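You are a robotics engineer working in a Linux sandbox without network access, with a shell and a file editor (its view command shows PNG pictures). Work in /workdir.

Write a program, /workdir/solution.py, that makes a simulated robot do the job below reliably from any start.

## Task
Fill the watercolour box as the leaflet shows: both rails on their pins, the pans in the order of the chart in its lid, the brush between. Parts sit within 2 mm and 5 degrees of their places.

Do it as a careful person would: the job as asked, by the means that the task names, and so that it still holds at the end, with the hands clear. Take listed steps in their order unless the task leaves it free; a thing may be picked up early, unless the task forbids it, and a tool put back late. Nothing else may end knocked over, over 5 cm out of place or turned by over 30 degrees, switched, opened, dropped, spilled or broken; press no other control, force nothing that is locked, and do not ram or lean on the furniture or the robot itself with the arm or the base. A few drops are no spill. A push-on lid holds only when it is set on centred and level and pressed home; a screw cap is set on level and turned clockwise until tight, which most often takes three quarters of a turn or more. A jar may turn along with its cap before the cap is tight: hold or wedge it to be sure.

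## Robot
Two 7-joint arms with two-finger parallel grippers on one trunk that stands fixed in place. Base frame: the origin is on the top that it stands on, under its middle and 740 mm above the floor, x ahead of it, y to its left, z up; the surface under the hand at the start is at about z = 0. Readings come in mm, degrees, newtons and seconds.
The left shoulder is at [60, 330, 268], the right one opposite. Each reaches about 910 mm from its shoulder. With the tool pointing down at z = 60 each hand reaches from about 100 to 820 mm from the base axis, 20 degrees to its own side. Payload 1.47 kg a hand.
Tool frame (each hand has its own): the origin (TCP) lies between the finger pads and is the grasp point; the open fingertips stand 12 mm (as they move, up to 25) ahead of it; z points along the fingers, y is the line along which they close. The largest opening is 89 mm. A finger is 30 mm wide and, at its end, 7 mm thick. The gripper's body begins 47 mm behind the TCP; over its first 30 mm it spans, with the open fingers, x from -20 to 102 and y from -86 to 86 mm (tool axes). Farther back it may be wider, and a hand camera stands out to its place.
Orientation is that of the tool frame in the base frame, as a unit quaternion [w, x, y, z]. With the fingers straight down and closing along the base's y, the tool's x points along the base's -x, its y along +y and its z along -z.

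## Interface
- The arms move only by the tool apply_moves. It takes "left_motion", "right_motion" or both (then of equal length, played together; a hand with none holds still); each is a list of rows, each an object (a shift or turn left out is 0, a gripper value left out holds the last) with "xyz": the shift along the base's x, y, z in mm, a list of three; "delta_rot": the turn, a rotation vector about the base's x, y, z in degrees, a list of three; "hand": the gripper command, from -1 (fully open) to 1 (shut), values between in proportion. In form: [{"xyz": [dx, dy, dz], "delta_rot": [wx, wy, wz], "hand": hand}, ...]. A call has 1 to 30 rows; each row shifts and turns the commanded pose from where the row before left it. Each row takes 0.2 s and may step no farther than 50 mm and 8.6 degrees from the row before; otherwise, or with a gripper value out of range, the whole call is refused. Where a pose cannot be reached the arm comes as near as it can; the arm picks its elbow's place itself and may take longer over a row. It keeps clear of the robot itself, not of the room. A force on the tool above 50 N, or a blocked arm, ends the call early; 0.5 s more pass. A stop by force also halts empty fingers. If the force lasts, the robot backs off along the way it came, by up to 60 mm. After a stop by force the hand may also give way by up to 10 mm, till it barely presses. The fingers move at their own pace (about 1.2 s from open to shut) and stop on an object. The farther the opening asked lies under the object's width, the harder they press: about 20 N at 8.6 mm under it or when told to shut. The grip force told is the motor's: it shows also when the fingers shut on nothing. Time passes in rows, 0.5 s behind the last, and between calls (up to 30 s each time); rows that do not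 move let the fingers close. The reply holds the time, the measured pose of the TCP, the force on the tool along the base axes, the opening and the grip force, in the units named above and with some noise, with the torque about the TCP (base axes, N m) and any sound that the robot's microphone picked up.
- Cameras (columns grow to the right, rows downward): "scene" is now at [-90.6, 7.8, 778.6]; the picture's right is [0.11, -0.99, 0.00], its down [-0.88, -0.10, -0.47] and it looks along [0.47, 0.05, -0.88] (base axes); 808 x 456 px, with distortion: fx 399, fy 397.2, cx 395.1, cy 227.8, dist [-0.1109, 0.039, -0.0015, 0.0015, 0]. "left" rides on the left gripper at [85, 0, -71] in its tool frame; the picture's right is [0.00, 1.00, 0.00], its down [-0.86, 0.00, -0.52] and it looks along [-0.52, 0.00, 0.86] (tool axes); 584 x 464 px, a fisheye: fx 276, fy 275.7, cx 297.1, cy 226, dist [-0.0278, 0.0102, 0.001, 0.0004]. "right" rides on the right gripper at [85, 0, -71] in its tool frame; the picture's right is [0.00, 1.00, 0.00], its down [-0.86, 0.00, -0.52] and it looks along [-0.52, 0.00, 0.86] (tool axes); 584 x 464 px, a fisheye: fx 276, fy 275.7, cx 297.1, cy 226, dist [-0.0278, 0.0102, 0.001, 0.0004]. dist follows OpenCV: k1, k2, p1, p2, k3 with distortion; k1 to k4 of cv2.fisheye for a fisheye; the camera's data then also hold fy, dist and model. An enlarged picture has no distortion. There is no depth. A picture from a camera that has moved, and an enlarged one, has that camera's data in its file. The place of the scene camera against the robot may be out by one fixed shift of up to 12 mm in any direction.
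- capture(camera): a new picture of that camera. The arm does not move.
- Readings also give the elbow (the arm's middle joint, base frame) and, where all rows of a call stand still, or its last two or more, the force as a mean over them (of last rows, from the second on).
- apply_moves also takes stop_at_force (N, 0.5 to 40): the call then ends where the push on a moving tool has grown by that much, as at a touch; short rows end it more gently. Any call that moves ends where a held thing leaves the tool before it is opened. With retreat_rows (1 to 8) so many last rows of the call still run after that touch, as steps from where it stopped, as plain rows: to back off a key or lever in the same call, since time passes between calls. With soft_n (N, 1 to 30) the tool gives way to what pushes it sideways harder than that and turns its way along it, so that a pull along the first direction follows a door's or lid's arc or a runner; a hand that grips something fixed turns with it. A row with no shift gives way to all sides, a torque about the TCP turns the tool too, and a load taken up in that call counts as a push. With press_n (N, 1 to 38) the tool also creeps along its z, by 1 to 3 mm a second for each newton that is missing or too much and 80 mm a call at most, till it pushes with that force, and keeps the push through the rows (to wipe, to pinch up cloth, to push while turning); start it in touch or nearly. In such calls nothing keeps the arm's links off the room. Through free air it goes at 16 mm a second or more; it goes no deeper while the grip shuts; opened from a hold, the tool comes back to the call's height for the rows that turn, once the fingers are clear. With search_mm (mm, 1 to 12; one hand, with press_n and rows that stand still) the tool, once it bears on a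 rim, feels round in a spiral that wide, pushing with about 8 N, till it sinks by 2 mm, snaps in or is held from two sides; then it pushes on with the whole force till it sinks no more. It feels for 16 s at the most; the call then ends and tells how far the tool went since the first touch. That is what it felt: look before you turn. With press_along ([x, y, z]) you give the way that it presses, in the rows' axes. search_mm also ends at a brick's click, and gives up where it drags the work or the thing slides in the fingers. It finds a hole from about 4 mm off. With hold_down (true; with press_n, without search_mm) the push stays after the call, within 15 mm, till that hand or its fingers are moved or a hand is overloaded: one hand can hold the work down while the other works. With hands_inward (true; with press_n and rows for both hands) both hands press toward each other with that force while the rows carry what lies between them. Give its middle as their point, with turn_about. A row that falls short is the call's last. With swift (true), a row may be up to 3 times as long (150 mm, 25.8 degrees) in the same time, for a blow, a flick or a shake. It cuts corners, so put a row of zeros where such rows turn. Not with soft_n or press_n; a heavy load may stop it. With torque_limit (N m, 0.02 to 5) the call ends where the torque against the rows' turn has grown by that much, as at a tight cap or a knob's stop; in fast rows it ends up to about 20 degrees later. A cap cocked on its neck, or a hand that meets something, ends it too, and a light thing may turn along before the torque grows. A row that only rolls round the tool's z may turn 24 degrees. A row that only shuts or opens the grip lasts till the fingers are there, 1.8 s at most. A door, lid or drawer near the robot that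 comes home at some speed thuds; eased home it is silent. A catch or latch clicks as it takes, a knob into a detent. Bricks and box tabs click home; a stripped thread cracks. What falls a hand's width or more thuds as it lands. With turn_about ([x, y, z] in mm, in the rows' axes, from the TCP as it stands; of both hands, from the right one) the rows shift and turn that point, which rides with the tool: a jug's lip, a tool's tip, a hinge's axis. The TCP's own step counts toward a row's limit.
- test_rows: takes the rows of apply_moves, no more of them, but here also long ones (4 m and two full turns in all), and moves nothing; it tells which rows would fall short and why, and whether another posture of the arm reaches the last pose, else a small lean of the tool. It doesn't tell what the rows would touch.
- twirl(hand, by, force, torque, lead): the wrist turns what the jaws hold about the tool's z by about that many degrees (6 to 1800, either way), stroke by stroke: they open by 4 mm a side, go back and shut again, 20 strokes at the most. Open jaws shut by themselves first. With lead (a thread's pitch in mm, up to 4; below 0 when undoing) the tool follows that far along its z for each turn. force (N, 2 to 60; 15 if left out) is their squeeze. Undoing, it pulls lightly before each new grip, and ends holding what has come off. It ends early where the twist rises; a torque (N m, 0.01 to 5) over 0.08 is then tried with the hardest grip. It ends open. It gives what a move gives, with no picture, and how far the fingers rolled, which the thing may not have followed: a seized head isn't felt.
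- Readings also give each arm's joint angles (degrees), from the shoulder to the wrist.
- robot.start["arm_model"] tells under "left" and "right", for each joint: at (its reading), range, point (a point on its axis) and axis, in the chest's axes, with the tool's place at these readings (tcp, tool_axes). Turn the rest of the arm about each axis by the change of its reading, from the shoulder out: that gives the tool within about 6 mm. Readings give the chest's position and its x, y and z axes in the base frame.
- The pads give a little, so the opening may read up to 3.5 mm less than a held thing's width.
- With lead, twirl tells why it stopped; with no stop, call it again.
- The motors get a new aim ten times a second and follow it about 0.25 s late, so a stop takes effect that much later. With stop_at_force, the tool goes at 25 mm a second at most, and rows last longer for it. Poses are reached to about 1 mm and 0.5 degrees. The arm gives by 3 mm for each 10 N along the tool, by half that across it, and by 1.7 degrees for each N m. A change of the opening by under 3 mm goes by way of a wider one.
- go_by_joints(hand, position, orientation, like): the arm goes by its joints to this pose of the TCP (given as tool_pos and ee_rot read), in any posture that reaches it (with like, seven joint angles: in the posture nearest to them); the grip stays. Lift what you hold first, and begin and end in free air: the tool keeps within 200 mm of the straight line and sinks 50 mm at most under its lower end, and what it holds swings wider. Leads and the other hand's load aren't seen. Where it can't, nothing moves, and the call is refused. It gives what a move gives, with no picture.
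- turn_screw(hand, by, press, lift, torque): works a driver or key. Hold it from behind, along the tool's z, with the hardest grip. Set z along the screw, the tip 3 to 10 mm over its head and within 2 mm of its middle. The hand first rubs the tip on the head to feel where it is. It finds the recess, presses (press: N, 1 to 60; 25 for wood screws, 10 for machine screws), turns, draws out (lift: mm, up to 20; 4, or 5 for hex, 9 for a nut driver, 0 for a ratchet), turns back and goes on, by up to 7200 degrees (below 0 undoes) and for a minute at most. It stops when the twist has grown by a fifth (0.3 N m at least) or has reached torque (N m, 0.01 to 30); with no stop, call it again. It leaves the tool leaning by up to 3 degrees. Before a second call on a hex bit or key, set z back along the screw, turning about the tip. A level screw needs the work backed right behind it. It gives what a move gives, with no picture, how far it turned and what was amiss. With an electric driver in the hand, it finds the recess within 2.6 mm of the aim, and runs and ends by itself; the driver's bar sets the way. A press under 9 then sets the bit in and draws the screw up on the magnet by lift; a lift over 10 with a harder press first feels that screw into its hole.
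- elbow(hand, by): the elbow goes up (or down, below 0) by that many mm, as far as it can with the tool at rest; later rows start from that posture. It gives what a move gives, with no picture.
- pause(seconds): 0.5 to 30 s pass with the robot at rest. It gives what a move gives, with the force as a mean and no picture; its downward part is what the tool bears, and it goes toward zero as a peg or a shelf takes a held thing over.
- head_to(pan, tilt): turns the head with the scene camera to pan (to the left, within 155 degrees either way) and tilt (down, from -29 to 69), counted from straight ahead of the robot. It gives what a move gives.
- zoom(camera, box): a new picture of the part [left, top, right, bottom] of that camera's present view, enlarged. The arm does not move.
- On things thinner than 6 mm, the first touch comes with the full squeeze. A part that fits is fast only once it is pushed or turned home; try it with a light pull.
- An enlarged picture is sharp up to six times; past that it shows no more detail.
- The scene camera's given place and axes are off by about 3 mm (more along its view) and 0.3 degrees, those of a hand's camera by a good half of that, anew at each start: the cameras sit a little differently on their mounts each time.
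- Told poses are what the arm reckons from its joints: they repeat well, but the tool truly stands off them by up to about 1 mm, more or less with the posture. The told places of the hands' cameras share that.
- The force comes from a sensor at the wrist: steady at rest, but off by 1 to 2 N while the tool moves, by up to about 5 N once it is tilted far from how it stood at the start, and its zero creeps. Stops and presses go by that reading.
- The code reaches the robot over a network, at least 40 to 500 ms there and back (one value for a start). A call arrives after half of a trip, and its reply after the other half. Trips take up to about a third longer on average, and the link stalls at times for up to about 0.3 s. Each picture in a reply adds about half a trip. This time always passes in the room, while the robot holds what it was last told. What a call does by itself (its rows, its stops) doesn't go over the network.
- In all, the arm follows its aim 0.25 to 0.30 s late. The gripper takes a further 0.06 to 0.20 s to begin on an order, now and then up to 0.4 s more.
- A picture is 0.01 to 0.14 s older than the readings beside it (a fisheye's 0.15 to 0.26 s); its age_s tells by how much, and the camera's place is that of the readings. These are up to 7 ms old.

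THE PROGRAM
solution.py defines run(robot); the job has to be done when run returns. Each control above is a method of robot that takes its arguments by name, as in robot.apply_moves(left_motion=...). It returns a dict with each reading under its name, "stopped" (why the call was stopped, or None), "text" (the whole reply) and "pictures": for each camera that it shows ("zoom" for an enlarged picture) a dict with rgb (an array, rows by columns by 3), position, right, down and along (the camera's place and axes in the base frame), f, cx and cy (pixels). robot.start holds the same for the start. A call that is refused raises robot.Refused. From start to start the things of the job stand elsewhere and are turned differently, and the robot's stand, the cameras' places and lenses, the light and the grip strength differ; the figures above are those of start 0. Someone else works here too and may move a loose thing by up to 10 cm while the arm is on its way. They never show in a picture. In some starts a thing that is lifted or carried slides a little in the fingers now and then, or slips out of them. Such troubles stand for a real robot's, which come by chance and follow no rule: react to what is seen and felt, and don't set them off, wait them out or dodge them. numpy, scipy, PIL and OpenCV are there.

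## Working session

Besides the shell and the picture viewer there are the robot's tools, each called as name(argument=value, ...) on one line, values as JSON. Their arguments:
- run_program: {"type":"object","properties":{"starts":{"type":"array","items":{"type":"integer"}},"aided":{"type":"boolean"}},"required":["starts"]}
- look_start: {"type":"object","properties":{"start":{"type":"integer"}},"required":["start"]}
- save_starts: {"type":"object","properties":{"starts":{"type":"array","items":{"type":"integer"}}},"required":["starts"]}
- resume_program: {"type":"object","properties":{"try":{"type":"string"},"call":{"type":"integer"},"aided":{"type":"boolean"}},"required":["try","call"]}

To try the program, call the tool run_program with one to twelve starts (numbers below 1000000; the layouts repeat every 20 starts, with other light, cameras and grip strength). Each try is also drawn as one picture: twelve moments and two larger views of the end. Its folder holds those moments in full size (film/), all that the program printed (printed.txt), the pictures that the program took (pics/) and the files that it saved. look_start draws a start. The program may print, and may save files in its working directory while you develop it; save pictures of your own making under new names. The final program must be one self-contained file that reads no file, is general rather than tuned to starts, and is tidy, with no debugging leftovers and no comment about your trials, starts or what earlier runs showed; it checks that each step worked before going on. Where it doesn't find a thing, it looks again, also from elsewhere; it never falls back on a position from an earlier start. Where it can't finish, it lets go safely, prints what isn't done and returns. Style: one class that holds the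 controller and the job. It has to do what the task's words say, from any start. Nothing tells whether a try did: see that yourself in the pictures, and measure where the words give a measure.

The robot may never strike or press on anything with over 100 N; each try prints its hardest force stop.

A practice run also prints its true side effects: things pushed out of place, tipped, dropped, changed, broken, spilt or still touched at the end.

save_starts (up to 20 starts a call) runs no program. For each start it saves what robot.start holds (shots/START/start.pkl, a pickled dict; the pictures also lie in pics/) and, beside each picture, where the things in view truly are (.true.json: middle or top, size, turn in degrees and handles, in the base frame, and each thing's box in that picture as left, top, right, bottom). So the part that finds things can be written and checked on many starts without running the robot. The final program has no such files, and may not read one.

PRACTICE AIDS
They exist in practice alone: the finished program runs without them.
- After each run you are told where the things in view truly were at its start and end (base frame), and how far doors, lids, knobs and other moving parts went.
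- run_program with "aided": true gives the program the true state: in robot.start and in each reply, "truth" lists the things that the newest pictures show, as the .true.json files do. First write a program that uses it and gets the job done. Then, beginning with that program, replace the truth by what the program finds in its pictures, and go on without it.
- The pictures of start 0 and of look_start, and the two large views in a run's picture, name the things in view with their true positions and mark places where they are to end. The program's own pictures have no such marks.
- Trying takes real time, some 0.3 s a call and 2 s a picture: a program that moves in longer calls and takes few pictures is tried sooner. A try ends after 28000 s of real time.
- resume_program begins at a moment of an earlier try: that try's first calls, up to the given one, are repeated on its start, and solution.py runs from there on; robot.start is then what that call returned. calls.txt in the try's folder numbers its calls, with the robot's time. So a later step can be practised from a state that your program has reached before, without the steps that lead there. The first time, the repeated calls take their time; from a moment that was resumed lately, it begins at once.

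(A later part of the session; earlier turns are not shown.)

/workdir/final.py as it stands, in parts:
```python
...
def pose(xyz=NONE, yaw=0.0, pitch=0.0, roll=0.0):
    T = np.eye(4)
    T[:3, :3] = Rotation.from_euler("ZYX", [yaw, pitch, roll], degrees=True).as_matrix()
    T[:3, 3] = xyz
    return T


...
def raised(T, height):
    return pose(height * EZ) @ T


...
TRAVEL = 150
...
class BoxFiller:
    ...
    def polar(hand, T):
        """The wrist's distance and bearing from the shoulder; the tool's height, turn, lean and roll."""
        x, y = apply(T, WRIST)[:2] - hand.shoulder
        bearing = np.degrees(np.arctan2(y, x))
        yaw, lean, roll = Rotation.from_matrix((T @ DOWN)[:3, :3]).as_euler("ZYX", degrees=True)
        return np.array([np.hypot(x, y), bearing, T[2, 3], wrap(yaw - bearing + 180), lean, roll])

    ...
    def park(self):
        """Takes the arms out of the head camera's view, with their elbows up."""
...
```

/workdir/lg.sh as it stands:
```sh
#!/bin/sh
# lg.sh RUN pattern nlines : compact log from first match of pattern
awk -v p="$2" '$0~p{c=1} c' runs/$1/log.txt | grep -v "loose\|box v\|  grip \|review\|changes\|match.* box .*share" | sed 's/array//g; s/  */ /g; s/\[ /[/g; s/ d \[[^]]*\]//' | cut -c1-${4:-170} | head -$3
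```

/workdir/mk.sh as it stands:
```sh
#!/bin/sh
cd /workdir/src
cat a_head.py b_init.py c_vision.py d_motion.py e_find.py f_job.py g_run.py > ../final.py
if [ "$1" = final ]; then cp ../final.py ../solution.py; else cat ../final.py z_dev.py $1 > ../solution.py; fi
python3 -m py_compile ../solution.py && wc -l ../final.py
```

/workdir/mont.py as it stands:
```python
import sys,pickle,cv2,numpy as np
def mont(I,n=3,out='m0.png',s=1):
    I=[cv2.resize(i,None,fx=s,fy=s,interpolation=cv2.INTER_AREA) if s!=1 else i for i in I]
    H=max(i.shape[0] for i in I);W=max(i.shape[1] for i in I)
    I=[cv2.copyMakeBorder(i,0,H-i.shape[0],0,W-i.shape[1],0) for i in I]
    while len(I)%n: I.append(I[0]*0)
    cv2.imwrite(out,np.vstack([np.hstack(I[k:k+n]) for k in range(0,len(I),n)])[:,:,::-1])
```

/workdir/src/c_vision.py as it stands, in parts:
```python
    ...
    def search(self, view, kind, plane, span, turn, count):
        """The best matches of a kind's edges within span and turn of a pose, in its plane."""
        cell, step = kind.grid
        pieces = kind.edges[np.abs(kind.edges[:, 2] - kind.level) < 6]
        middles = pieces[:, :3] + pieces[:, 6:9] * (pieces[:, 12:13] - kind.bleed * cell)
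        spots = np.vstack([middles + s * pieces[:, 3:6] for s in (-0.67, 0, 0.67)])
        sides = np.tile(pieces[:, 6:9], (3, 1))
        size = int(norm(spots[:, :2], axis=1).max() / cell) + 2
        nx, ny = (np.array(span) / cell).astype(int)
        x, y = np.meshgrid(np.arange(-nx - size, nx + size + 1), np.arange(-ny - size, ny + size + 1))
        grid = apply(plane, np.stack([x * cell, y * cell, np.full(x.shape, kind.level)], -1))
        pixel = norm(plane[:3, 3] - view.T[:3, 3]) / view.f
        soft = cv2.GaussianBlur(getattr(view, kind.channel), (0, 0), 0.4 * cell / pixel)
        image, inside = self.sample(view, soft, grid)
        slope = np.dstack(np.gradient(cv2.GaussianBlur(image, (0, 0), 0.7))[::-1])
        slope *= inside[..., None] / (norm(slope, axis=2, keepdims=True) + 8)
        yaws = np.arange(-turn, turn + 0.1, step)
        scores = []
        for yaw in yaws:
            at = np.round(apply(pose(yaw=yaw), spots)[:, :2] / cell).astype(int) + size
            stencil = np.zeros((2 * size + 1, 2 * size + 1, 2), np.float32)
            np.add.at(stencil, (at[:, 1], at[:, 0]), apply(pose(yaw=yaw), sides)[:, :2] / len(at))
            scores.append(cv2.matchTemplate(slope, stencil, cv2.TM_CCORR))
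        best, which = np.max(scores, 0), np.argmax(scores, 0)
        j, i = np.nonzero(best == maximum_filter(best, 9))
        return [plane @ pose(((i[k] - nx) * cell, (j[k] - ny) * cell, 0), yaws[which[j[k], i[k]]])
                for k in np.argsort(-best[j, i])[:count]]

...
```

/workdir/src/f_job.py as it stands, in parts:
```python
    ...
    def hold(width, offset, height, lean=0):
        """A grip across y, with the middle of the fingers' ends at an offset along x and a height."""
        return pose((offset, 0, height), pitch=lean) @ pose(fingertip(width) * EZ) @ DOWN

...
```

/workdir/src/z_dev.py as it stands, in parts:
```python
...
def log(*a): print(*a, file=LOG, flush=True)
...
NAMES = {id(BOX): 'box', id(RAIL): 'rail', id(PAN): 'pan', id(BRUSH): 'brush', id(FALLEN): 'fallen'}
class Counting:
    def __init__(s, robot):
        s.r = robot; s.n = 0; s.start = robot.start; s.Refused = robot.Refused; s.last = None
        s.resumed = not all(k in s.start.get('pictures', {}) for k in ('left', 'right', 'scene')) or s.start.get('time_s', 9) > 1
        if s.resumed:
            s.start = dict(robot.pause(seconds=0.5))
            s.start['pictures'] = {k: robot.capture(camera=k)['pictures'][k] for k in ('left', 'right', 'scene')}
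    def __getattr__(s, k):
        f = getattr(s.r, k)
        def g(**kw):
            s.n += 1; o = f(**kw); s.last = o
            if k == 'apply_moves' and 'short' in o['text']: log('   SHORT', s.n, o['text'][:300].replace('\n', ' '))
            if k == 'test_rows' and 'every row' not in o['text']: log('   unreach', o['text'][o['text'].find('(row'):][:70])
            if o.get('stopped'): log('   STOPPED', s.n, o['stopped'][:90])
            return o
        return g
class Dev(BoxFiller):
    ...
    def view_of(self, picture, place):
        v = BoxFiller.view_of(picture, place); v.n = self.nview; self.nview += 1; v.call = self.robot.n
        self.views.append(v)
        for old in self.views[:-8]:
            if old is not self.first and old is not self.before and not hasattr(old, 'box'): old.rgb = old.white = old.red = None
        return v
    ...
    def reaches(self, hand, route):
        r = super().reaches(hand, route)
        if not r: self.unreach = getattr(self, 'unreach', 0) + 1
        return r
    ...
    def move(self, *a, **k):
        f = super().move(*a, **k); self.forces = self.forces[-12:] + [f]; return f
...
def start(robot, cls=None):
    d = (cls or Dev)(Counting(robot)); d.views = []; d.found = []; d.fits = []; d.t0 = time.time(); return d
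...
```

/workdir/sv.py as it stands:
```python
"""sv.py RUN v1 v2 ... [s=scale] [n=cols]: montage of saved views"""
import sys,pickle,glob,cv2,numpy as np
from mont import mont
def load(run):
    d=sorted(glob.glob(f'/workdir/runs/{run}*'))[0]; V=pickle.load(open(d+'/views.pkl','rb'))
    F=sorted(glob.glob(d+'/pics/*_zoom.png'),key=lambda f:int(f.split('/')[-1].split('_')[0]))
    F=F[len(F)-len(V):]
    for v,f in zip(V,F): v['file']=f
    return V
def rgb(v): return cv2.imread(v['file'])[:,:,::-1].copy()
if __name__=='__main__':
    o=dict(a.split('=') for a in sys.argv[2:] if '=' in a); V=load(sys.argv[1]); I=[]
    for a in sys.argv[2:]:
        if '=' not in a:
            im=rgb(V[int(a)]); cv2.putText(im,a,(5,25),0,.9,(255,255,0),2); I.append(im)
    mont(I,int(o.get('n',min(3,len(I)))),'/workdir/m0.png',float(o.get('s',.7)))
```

```bash
cd /workdir; for r in 20 22 23 26 33 35; do echo "== $r"; grep -n "SHORT\|TROUBLE.*short" runs/031_start$r/log.txt | head -3 | cut -c1-330; n=$(grep -n "TROUBLE.*short" runs/031_start$r/log.txt | head -1 | cut -d: -f1); head -$n runs/031_start$r/log.txt | grep "plan\|examine" | tail -2 | sed 's/array//g; s/  */ /g' | cut -c1-230; done; tail -5 runs/031_start26/printed.txt; tail -3 runs/031_start26/log.txt | cut -c1-200; tail -3 runs/031_start33/log.txt | cut -c1-200; tail -3 runs/031_start33/calls.txt
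```

```text
== 20
466:   SHORT 937 time_s: 1979.8 left_tool_pos: [147.6, 74.5, 53.4] left_ee_rot: [0.256, -0.119, 0.959, 0.033] left_ft_force: [-0.8, 1.0, 1.0] left_moment: [-0.14, 0.0, -0.07] left_opening: 25.2 left_grip_force: 0.0 left_joint angles: [47.6, -14.1, 43.1, 164.1, -32.3, 38.3, -49.0] left_elbow: [10.0, 331.0, 562.1] lef
468:   SHORT 938 time_s: 1981.3 left_tool_pos: [147.6, 74.4, 53.3] left_ee_rot: [0.255, -0.119, 0.959, 0.032] left_ft_force: [-0.8, 1.2, 1.1] left_moment: [-0.16, 0.0, -0.08] left_opening: 25.2 left_grip_force: 0.1 left_joint angles: [47.6, -14.1, 43.1, 164.1, -32.3, 38.3, -48.9] left_elbow: [10.0, 331.0, 562.1] lef
469:  TROUBLE 938 the left arm fell short
 examine [248. 148.5 16. -0. ] views [139, 140, 141] -> (([ 248.87, 146.76, 9.97, -100.79]), 45.6) [(0.91, 203), (0.91, 202), (0.91, 202)]
 plan pan 9 left RELOCATE cost 128 w 20+10 24s u0 [ 248.87 146.76 9.97 -100.79] tilt 45.6 grip [244. -47. 33. 35. 1. 0.] goal [153. 76. 4. 104.] 15.0 [285. -94. 34. -71. -30. 0.]
== 22
162:   SHORT 306 time_s: 535.8 left_tool_pos: [485.1, 443.6, 279.9] left_ee_rot: [0.002, 0.924, 0.383, 0.001] left_ft_force: [0.0, 0.7, -0.1] left_moment: [-0.11, 0.0, 0.0] left_opening: 37.2 left_grip_force: 0.0 left_joint angles: [-13.2, -7.4, -1.8, 116.4, 0.0, 70.8, 30.0] left_elbow: [74.0, 335.0, 565.1] right_to
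163:  TROUBLE 306 the right arm fell short
175:   SHORT 327 time_s: 588.1 left_tool_pos: [484.7, 443.9, 280.0] left_ee_rot: [0.002, 0.925, 0.381, 0.001] left_ft_force: [0.1, 0.5, 0.0] left_moment: [-0.08, 0.01, 0.01] left_opening: 40.1 left_grip_force: 0.0 left_joint angles: [-9.2, -7.4, -5.6, 116.5, -0.5, 70.8, 30.3] left_elbow: [72.9, 337.1, 564.9] right_t
 plan pan 2 left final cost 24 w 32+10 3s u0 [388.06 200.55 0. -61.34] tilt 0.0 grip [368. -23. 31. -38. -0. 0.] goal [295. 70. 7. -86.] 0.0 [366. -50. 38. -37. -0. -0.]
 plan pan 3 right final cost 49 w 32+10 3s u0 [ 180.8 -178.12 0. -94.08] tilt 0.0 grip [190. 51. 31. 35. -0. 0.] goal [297. 47. 7. -86.] 0.0 [441. 57. 38. 36. -0. 0.]
== 23
169:  TROUBLE 316 the left arm fell short
177:   SHORT 331 time_s: 535.2 left_tool_pos: [485.7, 444.2, 280.6] left_ee_rot: [-0.002, 0.923, 0.384, -0.002] left_ft_force: [0.2, 0.1, 0.0] left_moment: [-0.01, 0.02, -0.01] left_opening: 41.5 left_grip_force: 0.0 left_joint angles: [-13.5, -7.0, -1.4, 115.9, -0.4, 71.3, 30.4] left_elbow: [76.1, 335.0, 565.0] rig
178:  TROUBLE 331 the right arm fell short
 plan pan 3 right final cost 26 w 32+10 2s u0 [ 308.96 -199.68 0. -149.1 ] tilt 0.0 grip [276. 28. 31. 3. -0. 0.] goal [306. 59. 7. -83.] 0.0 [456. 57. 38. 39. -0. 0.]
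 plan pan 4 left final cost 39 w 32+10 3s u0 [142.1 145.97 0. -56.99] tilt 0.0 grip [205. -66. 31. 9. -0. 0.] goal [308. 36. 7. -83.] 0.0 [388. -50. 38. -33. -0. 0.]
== 26
262:   SHORT 507 time_s: 947.3 left_tool_pos: [484.5, 443.4, 279.8] left_ee_rot: [-0.001, 0.924, 0.384, -0.001] left_ft_force: [-0.1, -0.3, 0.4] left_moment: [0.04, -0.01, 0.01] left_opening: 40.0 left_grip_force: 0.1 left_joint angles: [-14.4, -7.3, -0.4, 116.4, -0.2, 71.0, 30.3] left_elbow: [74.1, 333.8, 565.2] ri
263:   SHORT 508 time_s: 948.4 left_tool_pos: [484.5, 443.4, 279.8] left_ee_rot: [-0.001, 0.924, 0.384, -0.001] left_ft_force: [-0.1, -0.3, 0.3] left_moment: [0.03, -0.01, 0.01] left_opening: 40.0 left_grip_force: 0.1 left_joint angles: [-14.4, -7.3, -0.4, 116.4, -0.2, 71.0, 30.3] left_elbow: [74.1, 333.8, 565.2] ri
264:  TROUBLE 508 the right arm fell short
 plan pan 2 right final cost 15 w 32+10 3s u8 [ 409.13 -118.84 0. -69.74] tilt 0.0 grip [405. 28. 31. 82. -0. 0.] goal [320. 87. 7. -95.] 0.0 [474. 57. 38. 28. -0. 0.]
 plan pan 3 right final cost 33 w 32+10 3s u8 [ 177.41 -157.64 0. -91.98] tilt 0.0 grip [204. 55. 31. 33. -0. 0.] goal [319. 64. 7. -95.] 0.0 [467. 56. 38. 29. -0. 0.]
== 33
346:   SHORT 675 time_s: 1174.8 left_tool_pos: [485.2, 444.5, 280.3] left_ee_rot: [0.002, 0.925, 0.381, 0.001] left_ft_force: [0.4, 0.2, 1.1] left_moment: [-0.04, 0.07, -0.01] left_opening: 36.8 left_grip_force: 0.1 left_joint angles: [-15.9, -7.4, 0.7, 116.4, 0.3, 70.8, 29.5] left_elbow: [74.0, 333.0, 565.0] right_
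347:  TROUBLE 675 the right arm fell short
 plan pan 6 left final cost 22 w 32+10 2s u3 [211.02 -79.15 0. -64.85] tilt 0.0 grip [441. -70. 31. 5. -0. -0.] goal [293. 25. 7. -90.] 0.0 [388. -53. 38. -37. -0. 0.]
 plan pan 7 right final cost 42 w 32+10 3s u3 [ 211.19 -198.46 0. 174.1 ] tilt 0.0 grip [200. 41. 31. -47. -0. 0.] goal [232. 141. 7. -90.] 0.0 [502. 70. 38. 20. -0. 0.]
== 35
585:   SHORT 1182 time_s: 2493.8 left_tool_pos: [484.7, 443.7, 280.4] left_ee_rot: [0.0, 0.923, 0.384, -0.002] left_ft_force: [1.0, -0.2, -0.2] left_moment: [0.02, 0.16, 0.0] left_opening: 40.0 left_grip_force: 0.1 left_joint angles: [-12.3, -7.2, -2.5, 116.1, -0.3, 71.3, 30.4] left_elbow: [75.0, 335.9, 564.8] right_
586:  TROUBLE 1182 the right arm fell short
669:   SHORT 1355 time_s: 2941.1 left_tool_pos: [484.9, 443.9, 280.2] left_ee_rot: [0.0, 0.925, 0.38, 0.003] left_ft_force: [0.5, -0.3, -0.5] left_moment: [0.05, 0.09, 0.01] left_opening: 40.0 left_grip_force: 0.0 left_joint angles: [-14.2, -7.5, -0.7, 116.6, -0.2, 70.6, 29.9] left_elbow: [73.0, 334.0, 565.0] right_t
 examine [273.5 -19.5 16. -0. ] views [178, 179, 180] -> (([270.19, -19.57, 8.03, -94.46]), 19.8) [(0.94, 191), (0.94, 191), (0.94, 191)]
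 plan pan 12 right RELOCATE cost 300 w 32+10 12s u4 [270.19 -19.57 8.03 -94.46] tilt 19.8 grip [208. 16. 35. 38. 76. -32.] goal [ 270. -100. 0. -72.] 0.0 [278. 5. 30. 103. 60. 0.]
Trouble: the right arm fell short
Trouble: the right arm fell short
Trouble: the right arm fell short
Trouble: the right arm fell short
Trouble: the right arm fell short
== done 4 last trouble call 691 t 1922
   box v125 True [287.22  54.76  10.43 -94.91] share 0.85 n 146 shift [-3.1   2.62]
   loose pan 10 
   TRUTH teal pai [150 -61   7 -90   0]
   box v112 True [262.52  83.56   5.97 -89.89] share 0.97 n 166 shift [-2.31  1.73]
   loose pan 6 
690 1199.3 s apply_moves
691 1202.3 s go_by_joints
692 1202.5 s zoom
```

```bash
cd /workdir; free -m; for r in 22 23 26 33; do echo "== $r"; n=$(grep -n "TROUBLE.*short" runs/031_start$r/log.txt | head -1 | cut -d: -f1); sed -n "$((n-7)),$((n+16))p" runs/031_start$r/log.txt | grep -v "loose\|box v\|TRUTH\|changes" | sed 's/array//g; s/  */ /g' | cut -c1-150; done; head -c 1500 runs/031_start22/pics/$(ls runs/031_start22/pics | grep json | head -1)
```

```text
               total        used        free      shared  buff/cache   available
Mem:            3987         324        3714          13         145        3663
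Swap:              0           0           0
== 22
 review share 1.00 off 0.79 colour margin 0.38
 plan pan 3 right final cost 49 w 32+10 3s u0 [ 180.8 -178.12 0. -94.08] tilt 0.0 grip [190. 51. 31. 35. -0. 0.] goal [297. 47. 7. -86.] 0.0 [441. 57.
 grip 42.0 -> 41.6
 match v49 pan [ 179.96 -177.59 -0.5 -94.48] d [-0.48 -0.87 -0.5 -0. -0.01 -0.41] share 1.00 n 32
 SHORT 306 time_s: 535.8 left_tool_pos: [485.1, 443.6, 279.9] left_ee_rot: [0.002, 0.924, 0.383, 0.001] left_ft_force: [0.0, 0.7, -0.1] left_moment: [
 TROUBLE 306 the right arm fell short
== done 4 last trouble call 306 t 639
 grip 40.0 -> 40.1
 examine [ 180.78 -178.11 0. 85.94] views [51, 52, 53] -> (([ 179.21, -177.8 , 0.41, -94.32]), 0.4) [(0.86, 173), (0.86, 173), (0.86, 173)]
 plan pan 3 right final cost 49 w 32+10 7s u0 [ 180.78 -178.11 0. -94.06] tilt 0.0 grip [190. 51. 31. 35. -0. 0.] goal [297. 47. 7. -86.] 0.0 [441. 57
 grip 42.0 -> 41.6
 match v54 pan [ 180.03 -177.58 -0.52 -94.5 ] d [-0.48 -0.79 -0.52 0. -0.01 -0.44] share 1.00 n 32
 SHORT 327 time_s: 588.1 left_tool_pos: [484.7, 443.9, 280.0] left_ee_rot: [0.002, 0.925, 0.381, 0.001] left_ft_force: [0.1, 0.5, 0.0] left_moment: [-
 TROUBLE 327 the right arm fell short
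== done 4 last trouble call 327 t 722
== 23
 review share 1.00 off 0.65 colour margin 0.38
 plan pan 4 left final cost 39 w 32+10 3s u0 [142.1 145.97 0. -56.99] tilt 0.0 grip [205. -66. 31. 9. -0. 0.] goal [308. 36. 7. -83.] 0.0 [388. -50. 3
 grip 42.0 -> 41.5
 match v52 pan [141.76 145.95 -0.3 -57.29] d [-0.17 -0.29 -0.3 -0. 0.04 -0.29] share 1.00 n 32
 match v53 pan [141.85 146.06 -0.1 -57.32] d [-0.04 0.14 0.2 -0. 0.05 -0.03] share 1.00 n 32
 TROUBLE 316 the left arm fell short
== done 5 last trouble call 316 t 597
 grip 40.0 -> 40.1
 SHORT 331 time_s: 535.2 left_tool_pos: [485.7, 444.2, 280.6] left_ee_rot: [-0.002, 0.923, 0.384, -0.002] left_ft_force: [0.2, 0.1, 0.0] left_moment: 
 TROUBLE 331 the right arm fell short
== done 5 last trouble call 331 t 633
 SHORT 332 time_s: 536.0 left_tool_pos: [485.7, 444.2, 280.6] left_ee_rot: [-0.002, 0.923, 0.384, -0.002] left_ft_force: [0.1, 0.0, 0.1] left_moment: 
 TROUBLE 332 the right arm fell short
== done 5 last trouble call 332 t 634
 SHORT 333 time_s: 536.9 left_tool_pos: [485.7, 444.2, 280.6] left_ee_rot: [-0.002, 0.923, 0.384, -0.002] left_ft_force: [0.1, -0.1, 0.0] left_moment:
 TROUBLE 333 the right arm fell short
== done 5 last trouble call 333 t 635
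== 26
 plan pan 3 right final cost 33 w 32+10 3s u8 [ 177.41 -157.64 0. -91.98] tilt 0.0 grip [204. 55. 31. 33. -0. 0.] goal [319. 64. 7. -95.] 0.0 [467. 56
 grip 42.0 -> 42.0
 match v81 pan [ 177.06 -157.49 0.02 -92.49] d [-0.13 -0.36 0.02 0. -0.03 -0.5 ] share 1.00 n 32
 match v82 pan [ 177.1 -157.5 0.25 -92.52] d [ 0. 0.05 0.23 0. -0.02 -0.04] share 1.00 n 32
 SHORT 507 time_s: 947.3 left_tool_pos: [484.5, 443.4, 279.8] left_ee_rot: [-0.001, 0.924, 0.384, -0.001] left_ft_force: [-0.1, -0.3, 0.4] left_moment
 SHORT 508 time_s: 948.4 left_tool_pos: [484.5, 443.4, 279.8] left_ee_rot: [-0.001, 0.924, 0.384, -0.001] left_ft_force: [-0.1, -0.3, 0.3] left_moment
 TROUBLE 508 the right arm fell short
== done 4 last trouble call 508 t 1072
 grip 40.0 -> 40.0
 examine [ 177.39 -157.62 0. -91.97] views [84, 85, 86] -> (([ 176.87, -158.66, -0.3 , -92.62]), 0.6) [(0.95, 191), (0.95, 191), (0.95, 191)]
 plan pan 3 right final cost 33 w 32+10 7s u8 [ 177.39 -157.62 0. -91.97] tilt 0.0 grip [204. 55. 31. 33. -0. 0.] goal [319. 64. 7. -95.] 0.0 [467. 56
 grip 42.0 -> 42.0
 match v87 pan [ 177.01 -157.61 -0.32 -92.48] d [-0. -0.37 -0.32 0.01 -0.02 -0.51] share 1.00 n 32
 match v88 pan [ 177.13 -157.27 -0.04 -92.49] d [-0.34 0.1 0.29 -0. -0.01 -0.01] share 1.00 n 32
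 SHORT 534 time_s: 1011.6 left_tool_pos: [484.5, 443.6, 280.1] left_ee_rot: [0.002, 0.925, 0.381, 0.0] left_ft_force: [0.0, -0.1, 0.1] left_moment: [-
 SHORT 535 time_s: 1012.7 left_tool_pos: [484.5, 443.6, 280.1] left_ee_rot: [0.002, 0.925, 0.381, 0.0] left_ft_force: [-0.1, -0.1, 0.7] left_moment: [
 TROUBLE 535 the right arm fell short
== done 4 last trouble call 535 t 1167
== 33
 grip 42.0 -> 42.0
 match v109 pan [ 209.73 -198.83 -0.12 173.97] d [ 1.41 0.52 -0.12 0. -0.01 -0.13] share 1.00 n 32
 match v110 pan [ 209.75 -198.92 0.05 173.9 ] d [-0.02 0.08 0.17 -0. -0. -0.07] share 1.00 n 32
 descend c670 left 0.15 [-0.14 0.1 -0.15 0.01 0.11 -0.25] F [0.2 0.2 0.2 0.2 0.2 0.2]
 grip 23.5 -> 31.9
 match v111 box [262.45 83.53 0.28 -89.89] d [-0.86 -0.51 0.28 0.26 -0.07 0.01] share 1.00 n 80
 SHORT 675 time_s: 1174.8 left_tool_pos: [485.2, 444.5, 280.3] left_ee_rot: [0.002, 0.925, 0.381, 0.001] left_ft_force: [0.4, 0.2, 1.1] left_moment: [
 TROUBLE 675 the right arm fell short
 descend c686 left 0.12 [-0.35 -0.3 -0.12 -0. -0. -0.08] F [0.3 0.2 0.2 0.2 0.2 0.2 0.3 0.3]
 grip 37.0 -> 37.2
== done 8 last trouble call 688 t 1386
{"position": [172.7, 678.3, 350.8], "right": [0.001, 1.0, -0.0007], "down": [0.8561, -0.0005, 0.5169], "along": [0.5169, -0.0011, -0.8561], "f": 276.0, "cx": 297.1, "cy": 226.0, "fy": 275.7, "dist": [-0.0278, 0.0102, 0.001, 0.0004], "model": "fisheye", "age_s": 0.219}
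```

```bash
cd /workdir; python3 - <<'E'
def sub(p,a,b):
    s=open('src/'+p).read(); assert s.count(a)==1,(p,a,s.count(a)); open('src/'+p,'w').write(s.replace(a,b))
sub('z_dev.py',"""log('   SHORT', s.n, o['text'][:300].replace('\\n', ' '))""","""log('   SHORT', s.n, [(o[h + '_tool_pos'], o[h + '_joint angles']) for h in ('left', 'right') if h + '_motion' in kw], [l for l in o['text'].split('\\n') if 'short' in l])
            if s.verbose and k in ('apply_moves', 'go_by_joints', 'elbow'): log('      c', s.n, k, [(o[h + '_tool_pos'], o[h + '_joint angles'], len(kw.get(h + '_motion', []))) for h in ('left', 'right') if h + '_motion' in kw or kw.get('hand') == h])""")
sub('z_dev.py',"class Counting:\n","class Counting:\n    verbose = False\n")
sub('z_dev.py',"and not hasattr(old, 'box'): old.rgb",": old.rgb")
sub('c_vision.py','''        yaws = np.arange(-turn, turn + 0.1, step)
        scores = []
        for yaw in yaws:
''','''        best, yaws = -np.inf, 0
        for yaw in np.arange(-turn, turn + 0.1, step):
''')
sub('c_vision.py','''            scores.append(cv2.matchTemplate(slope, stencil, cv2.TM_CCORR))
        best, which = np.max(scores, 0), np.argmax(scores, 0)
''','''            score = cv2.matchTemplate(slope, stencil, cv2.TM_CCORR)
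            best, yaws = np.maximum(best, score), np.where(score > best, yaw, yaws)
''')
sub('c_vision.py','yaws[which[j[k], i[k]]])','yaws[j[k], i[k]])')
E
cat src/x_res.py; grep -n "== done" runs/031_start22/log.txt | sed -n 8,13p; grep -n "== done" runs/031_start23/log.txt | sed -n 10,14p; grep -n "== done 10" runs/031_start20/log.txt | head -4;  grep -n "== done 4" runs/031_start26/log.txt | head -3; grep -n "== done 8" runs/031_start33/log.txt | head -3
```

```text
def run(robot):
    d = start(robot); d.done = {s.name for s in STEPS[:12]}; go(d)
101:== done 3 last placed call 192 t 386
116:== done 3 last trouble call 214 t 417
134:== done 3 last moved call 260 t 561
153:== done 4 last placed call 296 t 618
164:== done 4 last trouble call 306 t 639
177:== done 4 last trouble call 327 t 722
140:== done 4 last moved call 262 t 507
159:== done 5 last placed call 299 t 563
170:== done 5 last trouble call 316 t 597
179:== done 5 last trouble call 331 t 633
182:== done 5 last trouble call 332 t 634
434:== done 10 last placed call 871 t 2403
449:== done 10 last trouble call 893 t 2454
467:== done 10 last moved call 937 t 2590
470:== done 10 last trouble call 938 t 2591
252:== done 4 last placed call 492 t 1035
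265:== done 4 last trouble call 508 t 1072
280:== done 4 last trouble call 535 t 1167
333:== done 8 last placed call 652 t 1317
350:== done 8 last trouble call 688 t 1386
```

```bash
cd /workdir; cat > src/x_near.py <<'E'


def run(robot):
    d = start(robot); d.robot.verbose = True; d.park()
    for k, at, yaw in ((1, (180.8, -178.1), -94), (1, (177.4, -157.6), -92), (0, (142, 146), -57), (0, (128, 268), -55)):
        hand = d.hands[k]
        for way in (0, 180):
            T = pose((*at, 0), yaw + way) @ d.hold(32, 0, 22)
            if abs(d.polar(hand, T)[3]) > 90: continue
            route = [raised(T, TRAVEL - T[2, 3]), raised(T, 40), T]
            log('CASE', hand.name, at, d.polar(hand, T), d.reaches(hand, route))
            try:
                for G in route: d.move(hand, G)
            except RuntimeError as e: log(e)
            try: d.park()
            except RuntimeError as e: log(e)
E
./mk.sh x_near.py
```

```text
1143 ../final.py
```

run_program(starts=[22], aided=true)

```text
start 22: the program ran to its end; ended at 66 s after 29 calls; force stops 0; side effects: none; picture: runs/032_start22/film.png
truly, at the start (base frame, mm): watercolour box middle [267.0, 33.0, 10.0], turned -87.0 degrees; pan rail middle [431.0, 265.0, 4.0], turned -88.0 degrees; pan rail middle [476.0, -165.0, 4.0], turned -91.0 degrees; yellow paint pan middle [318.0, 285.0, 7.0], turned -77.0 degrees; orange paint pan middle [401.0, -116.0, 7.0], turned -109.0 degrees; red paint pan middle [180.0, -178.0, 7.0], turned -94.0 degrees; pink paint pan middle [233.0, 193.0, 7.0], turned -73.0 degrees; purple paint pan middle [371.0, 303.0, 7.0], turned -160.0 degrees; blue paint pan middle [224.0, -116.0, 7.0], turned -90.0 degrees; teal paint pan middle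 [121.0, -73.0, 7.0], turned -75.0 degrees; green paint pan middle [288.0, 160.0, 7.0], turned -83.0 degrees; beige paint pan middle [311.0, 240.0, 7.0], turned -104.0 degrees; brown paint pan middle [304.0, -127.0, 7.0], turned -101.0 degrees; grey paint pan middle [147.0, 272.0, 7.0], turned -66.0 degrees; black paint pan middle [280.0, -221.0, 7.0], turned -81.0 degrees; travel brush middle [490.0, 280.0, 17.0], turned -95.0 degrees
truly, at the end (base frame, mm): watercolour box middle [267.0, 33.0, 10.0], turned -87.0 degrees; pan rail middle [431.0, 265.0, 4.0], turned -88.0 degrees; pan rail middle [476.0, -165.0, 4.0], turned -91.0 degrees; yellow paint pan middle [318.0, 285.0, 7.0], turned -77.0 degrees; orange paint pan middle [401.0, -116.0, 7.0], turned -109.0 degrees; red paint pan middle [180.0, -178.0, 7.0], turned -94.0 degrees; pink paint pan middle [233.0, 193.0, 7.0], turned -73.0 degrees; purple paint pan middle [371.0, 303.0, 7.0], turned -160.0 degrees; blue paint pan middle [224.0, -116.0, 7.0], turned -90.0 degrees; teal paint pan middle [121.0, -73.0, 7.0], turned -75.0 degrees; green paint pan middle [288.0, 160.0, 7.0], turned -83.0 degrees; beige paint pan middle [311.0, 240.0, 7.0], turned -104.0 degrees; brown paint pan middle [304.0, -127.0, 7.0], turned -101.0 degrees; grey paint pan middle [147.0, 272.0, 7.0], turned -66.0 degrees; black paint pan middle [280.0, -221.0, 7.0], turned -81.0 degrees; travel brush middle [490.0, 280.0, 17.0], turned -95.0 degrees
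```

```bash
cd /workdir; cut -c1-420 runs/032_start22/log.txt
```

```text
      c 1 apply_moves [([485.0, 443.8, 280.5], [-11.1, -7.3, -3.6, 116.2, -0.7, 71.1, 30.7], 19)]
      c 2 go_by_joints [([484.9, 443.6, 279.6], [-11.1, -7.3, -3.6, 116.4, -0.7, 71.0, 30.7], 0)]
      c 3 apply_moves [([478.2, -366.7, 279.1], [6.4, -11.2, -10.4, 120.2, -2.2, 71.0, -28.2], 22)]
      c 4 go_by_joints [([478.1, -366.6, 280.2], [-2.2, -11.1, -2.6, 120.1, -0.6, 71.1, -29.6], 0)]
CASE right (180.8, -178.1) [194.08  51.51  46.9   34.49  -0.     0.  ] True
      c 6 apply_moves [([180.7, -178.2, 149.7], [36.0, -61.8, 16.5, 172.7, 15.5, 68.7, -47.7], 13)]
      c 7 apply_moves [([180.8, -178.1, 86.7], [38.6, -52.5, 19.8, 180.3, 19.8, 52.2, -47.3], 4)]
      c 8 apply_moves [([180.4, -178.1, 47.3], [96.5, -67.4, -70.4, 178.0, -69.7, 68.1, 8.7], 3)]
      c 9 apply_moves [([180.6, -178.0, 150.0], [99.9, -79.5, -44.6, 169.4, -43.9, 87.1, 6.6], 5)]
      c 10 apply_moves [([478.0, -367.4, 280.3], [91.3, -58.6, -63.9, 116.0, -50.6, 96.0, 11.9], 13)]
      c 11 go_by_joints [([478.4, -366.8, 279.0], [-4.6, -11.1, -0.4, 120.3, 0.0, 70.8, -30.2], 0)]
CASE right (177.4, -157.6) [208.58  55.75  46.9   32.25  -0.     0.  ] True
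      c 13 apply_moves [([177.1, -158.2, 150.3], [38.1, -57.1, 18.3, 170.7, 17.0, 65.9, -46.9], 14)]
      c 14 apply_moves [([176.9, -158.3, 87.5], [39.6, -47.5, 23.3, 177.7, 22.3, 49.6, -47.2], 4)]
      c 15 apply_moves [([177.2, -157.9, 47.5], [40.2, -34.8, 25.6, 180.0, 25.4, 34.7, -47.6], 3)]
      c 16 apply_moves [([176.9, -158.1, 150.6], [38.0, -57.2, 18.9, 170.7, 17.2, 66.0, -46.7], 5)]
      c 17 apply_moves [([478.6, -367.3, 279.4], [-4.3, -11.0, -0.7, 120.2, -0.1, 70.9, -29.9], 14)]
      c 18 go_by_joints [([478.5, -367.1, 279.4], [-4.3, -11.0, -0.7, 120.2, -0.1, 70.9, -29.9], 0)]
CASE left (142, 146) [201.44 -65.98  46.9    8.98  -0.     0.  ] True
      c 20 apply_moves [([141.6, 146.1, 149.4], [45.0, -60.7, 22.4, 171.6, 20.7, 68.4, -8.5], 17)]
      c 21 apply_moves [([141.4, 146.7, 86.7], [47.7, -51.2, 27.2, 178.8, 26.5, 52.1, -8.5], 4)]
      c 22 apply_moves [([141.7, 146.0, 46.5], [108.9, -56.0, -65.3, 177.2, -63.6, 57.3, 48.9], 3)]
      c 23 apply_moves [([142.1, 146.2, 149.5], [109.8, -72.6, -42.1, 169.1, -40.4, 80.9, 45.4], 5)]
      c 24 apply_moves [([485.0, 444.3, 280.4], [81.9, -51.4, -68.7, 112.4, -46.7, 91.4, 67.4], 17)]
      c 25 go_by_joints [([484.9, 443.8, 279.5], [-13.8, -7.2, -1.2, 116.3, -0.1, 71.0, 30.1], 0)]
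   unreach (row 10: the arm would meet the robot's body; short by 34.0 mm and 9.0
CASE left (128, 268) [ 92.02 -42.36  46.9  -12.64   0.     0.  ] False
   SHORT 27 [([158.3, 255.8, 160.6], [29.5, -90.4, 6.5, 178.3, 6.5, 92.1, -16.4])] ["left hand out of reach, approached as far as the arm can: row 12 (row 12: the arm would meet the robot's body; short by 5.0 mm and 1.0 degrees)"]
      c 27 apply_moves [([158.3, 255.8, 160.6], [29.5, -90.4, 6.5, 178.3, 6.5, 92.1, -16.4], 15)]
the left arm fell short
      c 28 apply_moves [([485.4, 444.6, 281.0], [-14.1, -7.0, -1.0, 115.8, -0.2, 71.4, 30.3], 14)]
      c 29 go_by_joints [([485.1, 444.5, 279.6], [-14.0, -7.0, -0.9, 116.1, -0.2, 71.2, 30.3], 0)]
```

```bash
cd /workdir; ./lg.sh 031_start35 "DROP pan 12" 70 200 | grep -v "SHORT\|unreach" | head -60
```

```text
 DROP pan 12 at [77. -9. 11. -16.] call 1150
 TROUBLE 1151 dropped on purpose
== done 13 last trouble call 1151 t 2962
 TRUTH black pa [271 -21 15 83 20]
 examine [273.5 -19.5 16. -0. ] views [178, 179, 180] -> (([270.19, -19.57, 8.03, -94.46]), 19.8) [(0.94, 191), (0.94, 191), (0.94, 191)]
 plan pan 12 right RELOCATE cost 300 w 32+10 12s u4 [270.19 -19.57 8.03 -94.46] tilt 19.8 grip [208. 16. 35. 38. 76. -32.] goal [270. -100. 0. -72.] 0.0 [278. 5. 30. 103. 60. 0.]
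 match v182 fallen [270. -19.22 8.83 -94.56] share 0.86 n 59
 match v183 fallen [270.11 -19.22 9.06 -94.5 ] share 0.87 n 60
 STOPPED 1179 stopped in row 2 (right hand): the force on the tool changed by as much as was asked; the 
 descend c1179 left 14.56 [-0.16 0.16 -14.56 -0.09 0.03 -0. ] F [0.2 -1. ]
 TROUBLE 1180 the fingers met something on the way down
== done 13 last trouble call 1180 t 3040
 TROUBLE 1182 the right arm fell short
== done 13 last trouble call 1182 t 3044
 examine [273.5 -21. 16. -0. ] views [185, 186, 187] -> (([270.07, -19.45, 7.98, 85.52]), 19.7) [(0.98, 218), (0.98, 218), (0.98, 218)]
 plan pan 12 left RELOCATE cost 322 w 20+10 15s u4 [270.07 -19.45 7.98 85.52] tilt 19.7 grip [502. -61. 38. 57. -7. -18.] goal [270. -100. 0. 68.] 0.0 [482. -64. 32. 42. -0. 0.]
 match v189 fallen [270.26 -19.63 8.47 85.59] share 0.92 n 60
 match v190 fallen [270.63 -19.53 8.54 85.53] share 0.98 n 64
 descend c1213 left -0.19 [0.35 0.07 0.19 -0.08 -0.03 -0.19] F [0.2 0.2 0.3 0.1 0.1 0.1]
 TROUBLE 1215 the part is not in the fingers
== done 13 last trouble call 1215 t 3149
 examine [275. -19.5 16. -0. ] views [192, 193, 194] -> (([270.75, -17.69, 8.62, -94.57]), 21.1) [(0.97, 235), (0.97, 235), (0.97, 235)]
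 plan pan 12 left RELOCATE cost 326 w 20+10 12s u4 [270.75 -17.69 8.62 -94.57] tilt 21.1 grip [506. -62. 38. -123. 7. 20.] goal [270. -100. 0. -87.] 0.0 [480. -64. 32. -113. -0. 0.]
 match v196 fallen [270.26 -17.74 8.92 -94.63] share 1.00 n 65
 match v197 fallen [270.05 -17.52 9.07 -94.64] share 1.00 n 65
 descend c1251 left 0.84 [-0.5 -0.08 -0.84 -0.02 0.04 0.02] F [0.1 0.1 0.2 0.1 0.1 0.1]
 TROUBLE 1253 the part is not in the fingers
== done 13 last trouble call 1253 t 3259
 TRUTH teal pai [264 120 14 -96 0]; green pa [262 97 14 -96 0]; grey pai [254 27 14 -96 0]
 examine [278. -19.5 16. -0. ] views [199, 200, 201] -> (([272.82, -15.77, 9.49, -93.19]), 23.9) [(0.99, 221), (0.99, 221), (0.99, 221)]
 plan pan 12 right RELOCATE cost 485 w 20+5 20s u4 [272.82 -15.77 9.49 -93.19] tilt 23.9 grip [313. 42. 42. -45. -10. -22.] goal [270. -100. 0. -61.] 0.0 [296. 49. 32. -20. -0. 0.]
 match v203 fallen [273.18 -15.87 9.9 -93.05] share 1.00 n 65
 match v204 fallen [273.19 -15.94 9.85 -93.06] share 1.00 n 65
 descend c1286 left 3.01 [0.43 -0.51 -3.01 -0.14 0.16 0.23] F [0.1 0.2 0.1 1.1 6.3]
 TROUBLE 1287 the fingers met something on the way down
== done 13 last trouble call 1287 t 3374
 examine [276.5 -19.5 16. -0. ] views [206, 207, 208] -> (([272.48, -15.84, 9.34, -93.16]), 24.0) [(0.98, 210), (0.98, 210), (0.98, 210)]
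 plan pan 12 right RELOCATE cost 495 w 20+10 21s u4 [272.48 -15.84 9.34 -93.16] tilt 24.0 grip [431. 30. 37. -19. -37. -28.] goal [270. -100. 0. -36.] 0.0 [443. 49. 32. 4. -30. 0.]
 match v210 fallen [273.68 -15.6 9.61 -93.14] share 0.99 n 66
 match v211 fallen [273.68 -15.59 9.51 -93.15] share 0.97 n 65
 STOPPED 1318 stopped in row 3 (right hand): the force on the tool changed by as much as was asked; the 
 descend c1318 left 2.53 [0.4 0.17 -2.53 -0.07 0.09 0.23] F [0.3 2.4 1.6 2. -1. ]
 TROUBLE 1319 the fingers met something on the way down
== done 13 last trouble call 1319 t 3486
 TRUTH watercol [288 62 10 -97 0]; pan rail [318 59 8 -97 0]; pan rail [258 67 8 -97 0]; yellow p [325 117 14 -97 0]; orange p [322 94 14 -97 0]; pink pai [316 47 14 -97 0]; purple p [313 24 14 83 0];
 examine [276.5 -16.5 16. -0. ] views [213, 214, 215] -> (([271.29, -12.6 , 9.43, 87.31]), 21.9) [(0.95, 224), (0.95, 224), (0.95, 224)]
 plan pan 12 right RELOCATE cost 404 w 32+10 19s u4 [271.29 -12.6 9.43 87.31] tilt 21.9 grip [235. 20. 40. 49. 64. -21.] goal [270. -100. 0. -12.] 0.0 [270. 82. 34. -94. 45. 0.]
 match v217 fallen [271.94 -13.11 9.96 87.35] share 1.00 n 69
 match v218 fallen [271.89 -13.11 9.99 87.38] share 1.00 n 54
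 descend c1352 left -0.03 [0.12 -0.42 0.03 -0.07 0.11 -0.02] F [0.1 0.2 0.1 0.1 0.1 0.1]
 TROUBLE 1355 the right arm fell short
 descend c1366 left 0.61 [0.41 0.14 -0.61 -0. 0. -0. ] F [0.3 0.2 0.1 0.1 0.2 0.2 0.2 2.5]
== done 13 last trouble call 1368 t 3627
 TROUBLE 1370 the right arm fell short
== done 13 last trouble call 1370 t 3630
 TROUBLE 1371 the right arm fell short
== done 13 last trouble call 1371 t 3631
 TROUBLE 1372 the right arm fell short
== done 13 last trouble call 1372 t 3631
 TROUBLE 1373 the right arm fell short
```

```bash
cd /workdir; for r in 21 24 26 28 29 33 34; do echo "== $r"; grep -v "loose\|box v\|review\|changes\|match.* box .*share\|unreach" runs/031_start$r/log.txt | grep -B4 "TROUBLE.*\(no longer\|not in the\|not in sight\)" | sed 's/array//g; s/  */ /g; s/\[ /[/g; s/ d \[[^]]*\]//' | cut -c1-190; done
```

```text
== 21
 TRUTH travel b [150 80 5 -89 90]
 plan brush right final cost 24 w 9+13 3s u3 [148.5 78.5 12. -90. ] tilt 0.0 grip [418. 78. 38. 12. -0. 0.] goal [275. 61. 12. -89.] 0.0 [446. 61. 38. 30. -0. 0.]
 grip 22.0 -> 22.0
 match v179 brush FAILED [148.5 78.5 12. -90. ] [(0.42, 19), (0.42, 19)]
 TROUBLE 1143 a thing is no longer where it was seen
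== 24
 plan pan 1 right final cost 29 w 32+10 3s u0 [283.46 283.26 0. -99.03] tilt 0.0 grip [653. 70. 31. 11. -0. 0.] goal [249. 105. 7. -68.] 0.0 [474. 67. 38. 46. -0. -0.]
 grip 42.0 -> 42.5
 match v24 pan [283.2 284.75 -0.03 -99.11] share 1.00 n 32
 match v25 pan FAILED [283.2 284.75 -0.03 -99.11] [(0.0, 0), (0.0, 0)]
 TROUBLE 132 a thing is no longer where it was seen
--
== done 8 last moved call 665 t 1420
 TRUTH teal pai [150 -79 10 163 90]
 grip 40.0 -> 40.0
 examine [150.5 -76.5 16. -0. ] views [108, 109, 110] -> None [(0.68, 121), (0.68, 121), (0.68, 121)]
 TROUBLE 698 pan 7 is not in sight
== 26
 TRUTH pan rail [430 -180 4 -95 0]
 plan rail 1 right final cost 30 w 39+13 3s u0 [428.77 -178.86 0. -94.9 ] tilt 0.0 grip [399. 22. 28. 63. -0. 0.] goal [316. 52. 4. -95.] 0.0 [460. 56. 32. 29. -0. 0.]
 grip 52.0 -> 51.6
 match v17 rail FAILED [428.77 -178.86 0. -94.9 ] [(0.02, 4), (0.06, 11), (0.06, 12), (0.02, 3)]
 TROUBLE 97 a thing is no longer where it was seen
--
 match v35 rail [299.64 125.7 16.69 -94.33] share 0.86 n 173
 descend c195 left 0.06 [0.22 0.18 -0.06 -0.03 0.03 0.12] F [0.1 0.2 0.1 0.2 0.2 0.1]
 grip 30.5 -> 38.9
 grip 42.0 -> 41.5
 TROUBLE 198 the part is not in the fingers
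== 28
 descend c245 left 0.24 [0. 0.81 -0.24 -0.07 -0.09 0.03] F [0.2 0.1 0.4 0.2 0.3 0.2]
 grip 23.5 -> 32.0
 STOPPED 248 stopped in row 13 (right hand): the held thing left the tool; the commanded pose is now th
 grip 35.0 -> 35.2
 TROUBLE 249 the part is not in the fingers
--
 TRUTH travel b [172 80 5 -92 60]
 plan brush right final cost 24 w 9+13 4s u0 [169.5 78.5 12. -92. ] tilt 0.0 grip [423. 75. 38. 13. -0. 0.] goal [305. 70. 12. -92.] 0.0 [469. 58. 38. 29. -0. 0.]
 grip 22.0 -> 22.1
 match v161 brush FAILED [169.5 78.5 12. -92. ] [(0.44, 20), (0.42, 19)]
 TROUBLE 1019 a thing is no longer where it was seen
== 29
 match v108 fallen [275.77 -17.33 15.82 -86.24] share 1.00 n 65
 descend c662 left 0.59 [-0.3 -0.16 -0.59 0.08 0.05 0.12] F [0.1 0.2 0.1 0.3 0.3 0.1]
 grip 11.5 -> 20.1
 grip 23.0 -> 23.1
 TROUBLE 671 the part is not in the fingers
--
 descend c810 left -0.06 [0.07 0.09 0.06 0.23 -0.11 -0.07] F [0.3 0.2 0.2 0.3 0.3 0.4]
 grip 23.5 -> 32.0
 STOPPED 813 stopped in row 7 (right hand): the held thing left the tool; the commanded pose is now the
 grip 35.0 -> 35.3
 TROUBLE 814 the part is not in the fingers
== 33
 plan rail 1 right final cost 34 w 39+13 3s u0 [461.09 -136.04 0. -87.65] tilt 0.0 grip [446. 26. 28. 67. -0. 0.] goal [295. 82. 4. -90.] 0.0 [474. 60. 32. 30. -0. 0.]
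 grip 52.0 -> 51.6
 match v7 rail [461.23 -134.82 0.27 -87.91] share 0.82 n 165
 match v8 rail FAILED [461.23 -134.82 0.27 -87.91] [(0.19, 38), (0.41, 81)]
 TROUBLE 32 a thing is no longer where it was seen
== 34
 plan pan 3 right final cost 27 w 32+10 3s u3 [160.9 -129.52 0. -96.44] tilt 0.0 grip [220. 63. 31. 21. -0. 0.] goal [299. 72. 7. -85.] 0.0 [463. 59. 38. 36. -0. 0.]
 grip 42.0 -> 42.1
 match v66 pan [161.67 -130.36 -1.01 -96.23] share 1.00 n 32
 match v67 pan FAILED [161.67 -130.36 -1.01 -96.23] [(0.0, 0), (0.0, 0)]
 TROUBLE 412 a thing is no longer where it was seen
```

```bash
cd /workdir; awk '/DROP pan 12/{c=1} c' runs/031_start35/log.txt | grep -A3 "descend c1213\|descend c1251"; python3 sv.py 031_start35 185 186 187 189 190 197 s=0.5 n=3
```

```text
    descend c1213 left -0.19 [ 0.35  0.07  0.19 -0.08 -0.03 -0.19] F [0.2 0.2 0.3 0.1 0.1 0.1]
    grip 11.5 -> 22.8
    grip 25.8 -> 25.6
  TROUBLE 1215 the part is not in the fingers
--
    descend c1251 left 0.84 [-0.5  -0.08 -0.84 -0.02  0.04  0.02] F [0.1 0.1 0.2 0.1 0.1 0.1]
    grip 11.5 -> 22.4
    grip 25.4 -> 25.2
  TROUBLE 1253 the part is not in the fingers
```

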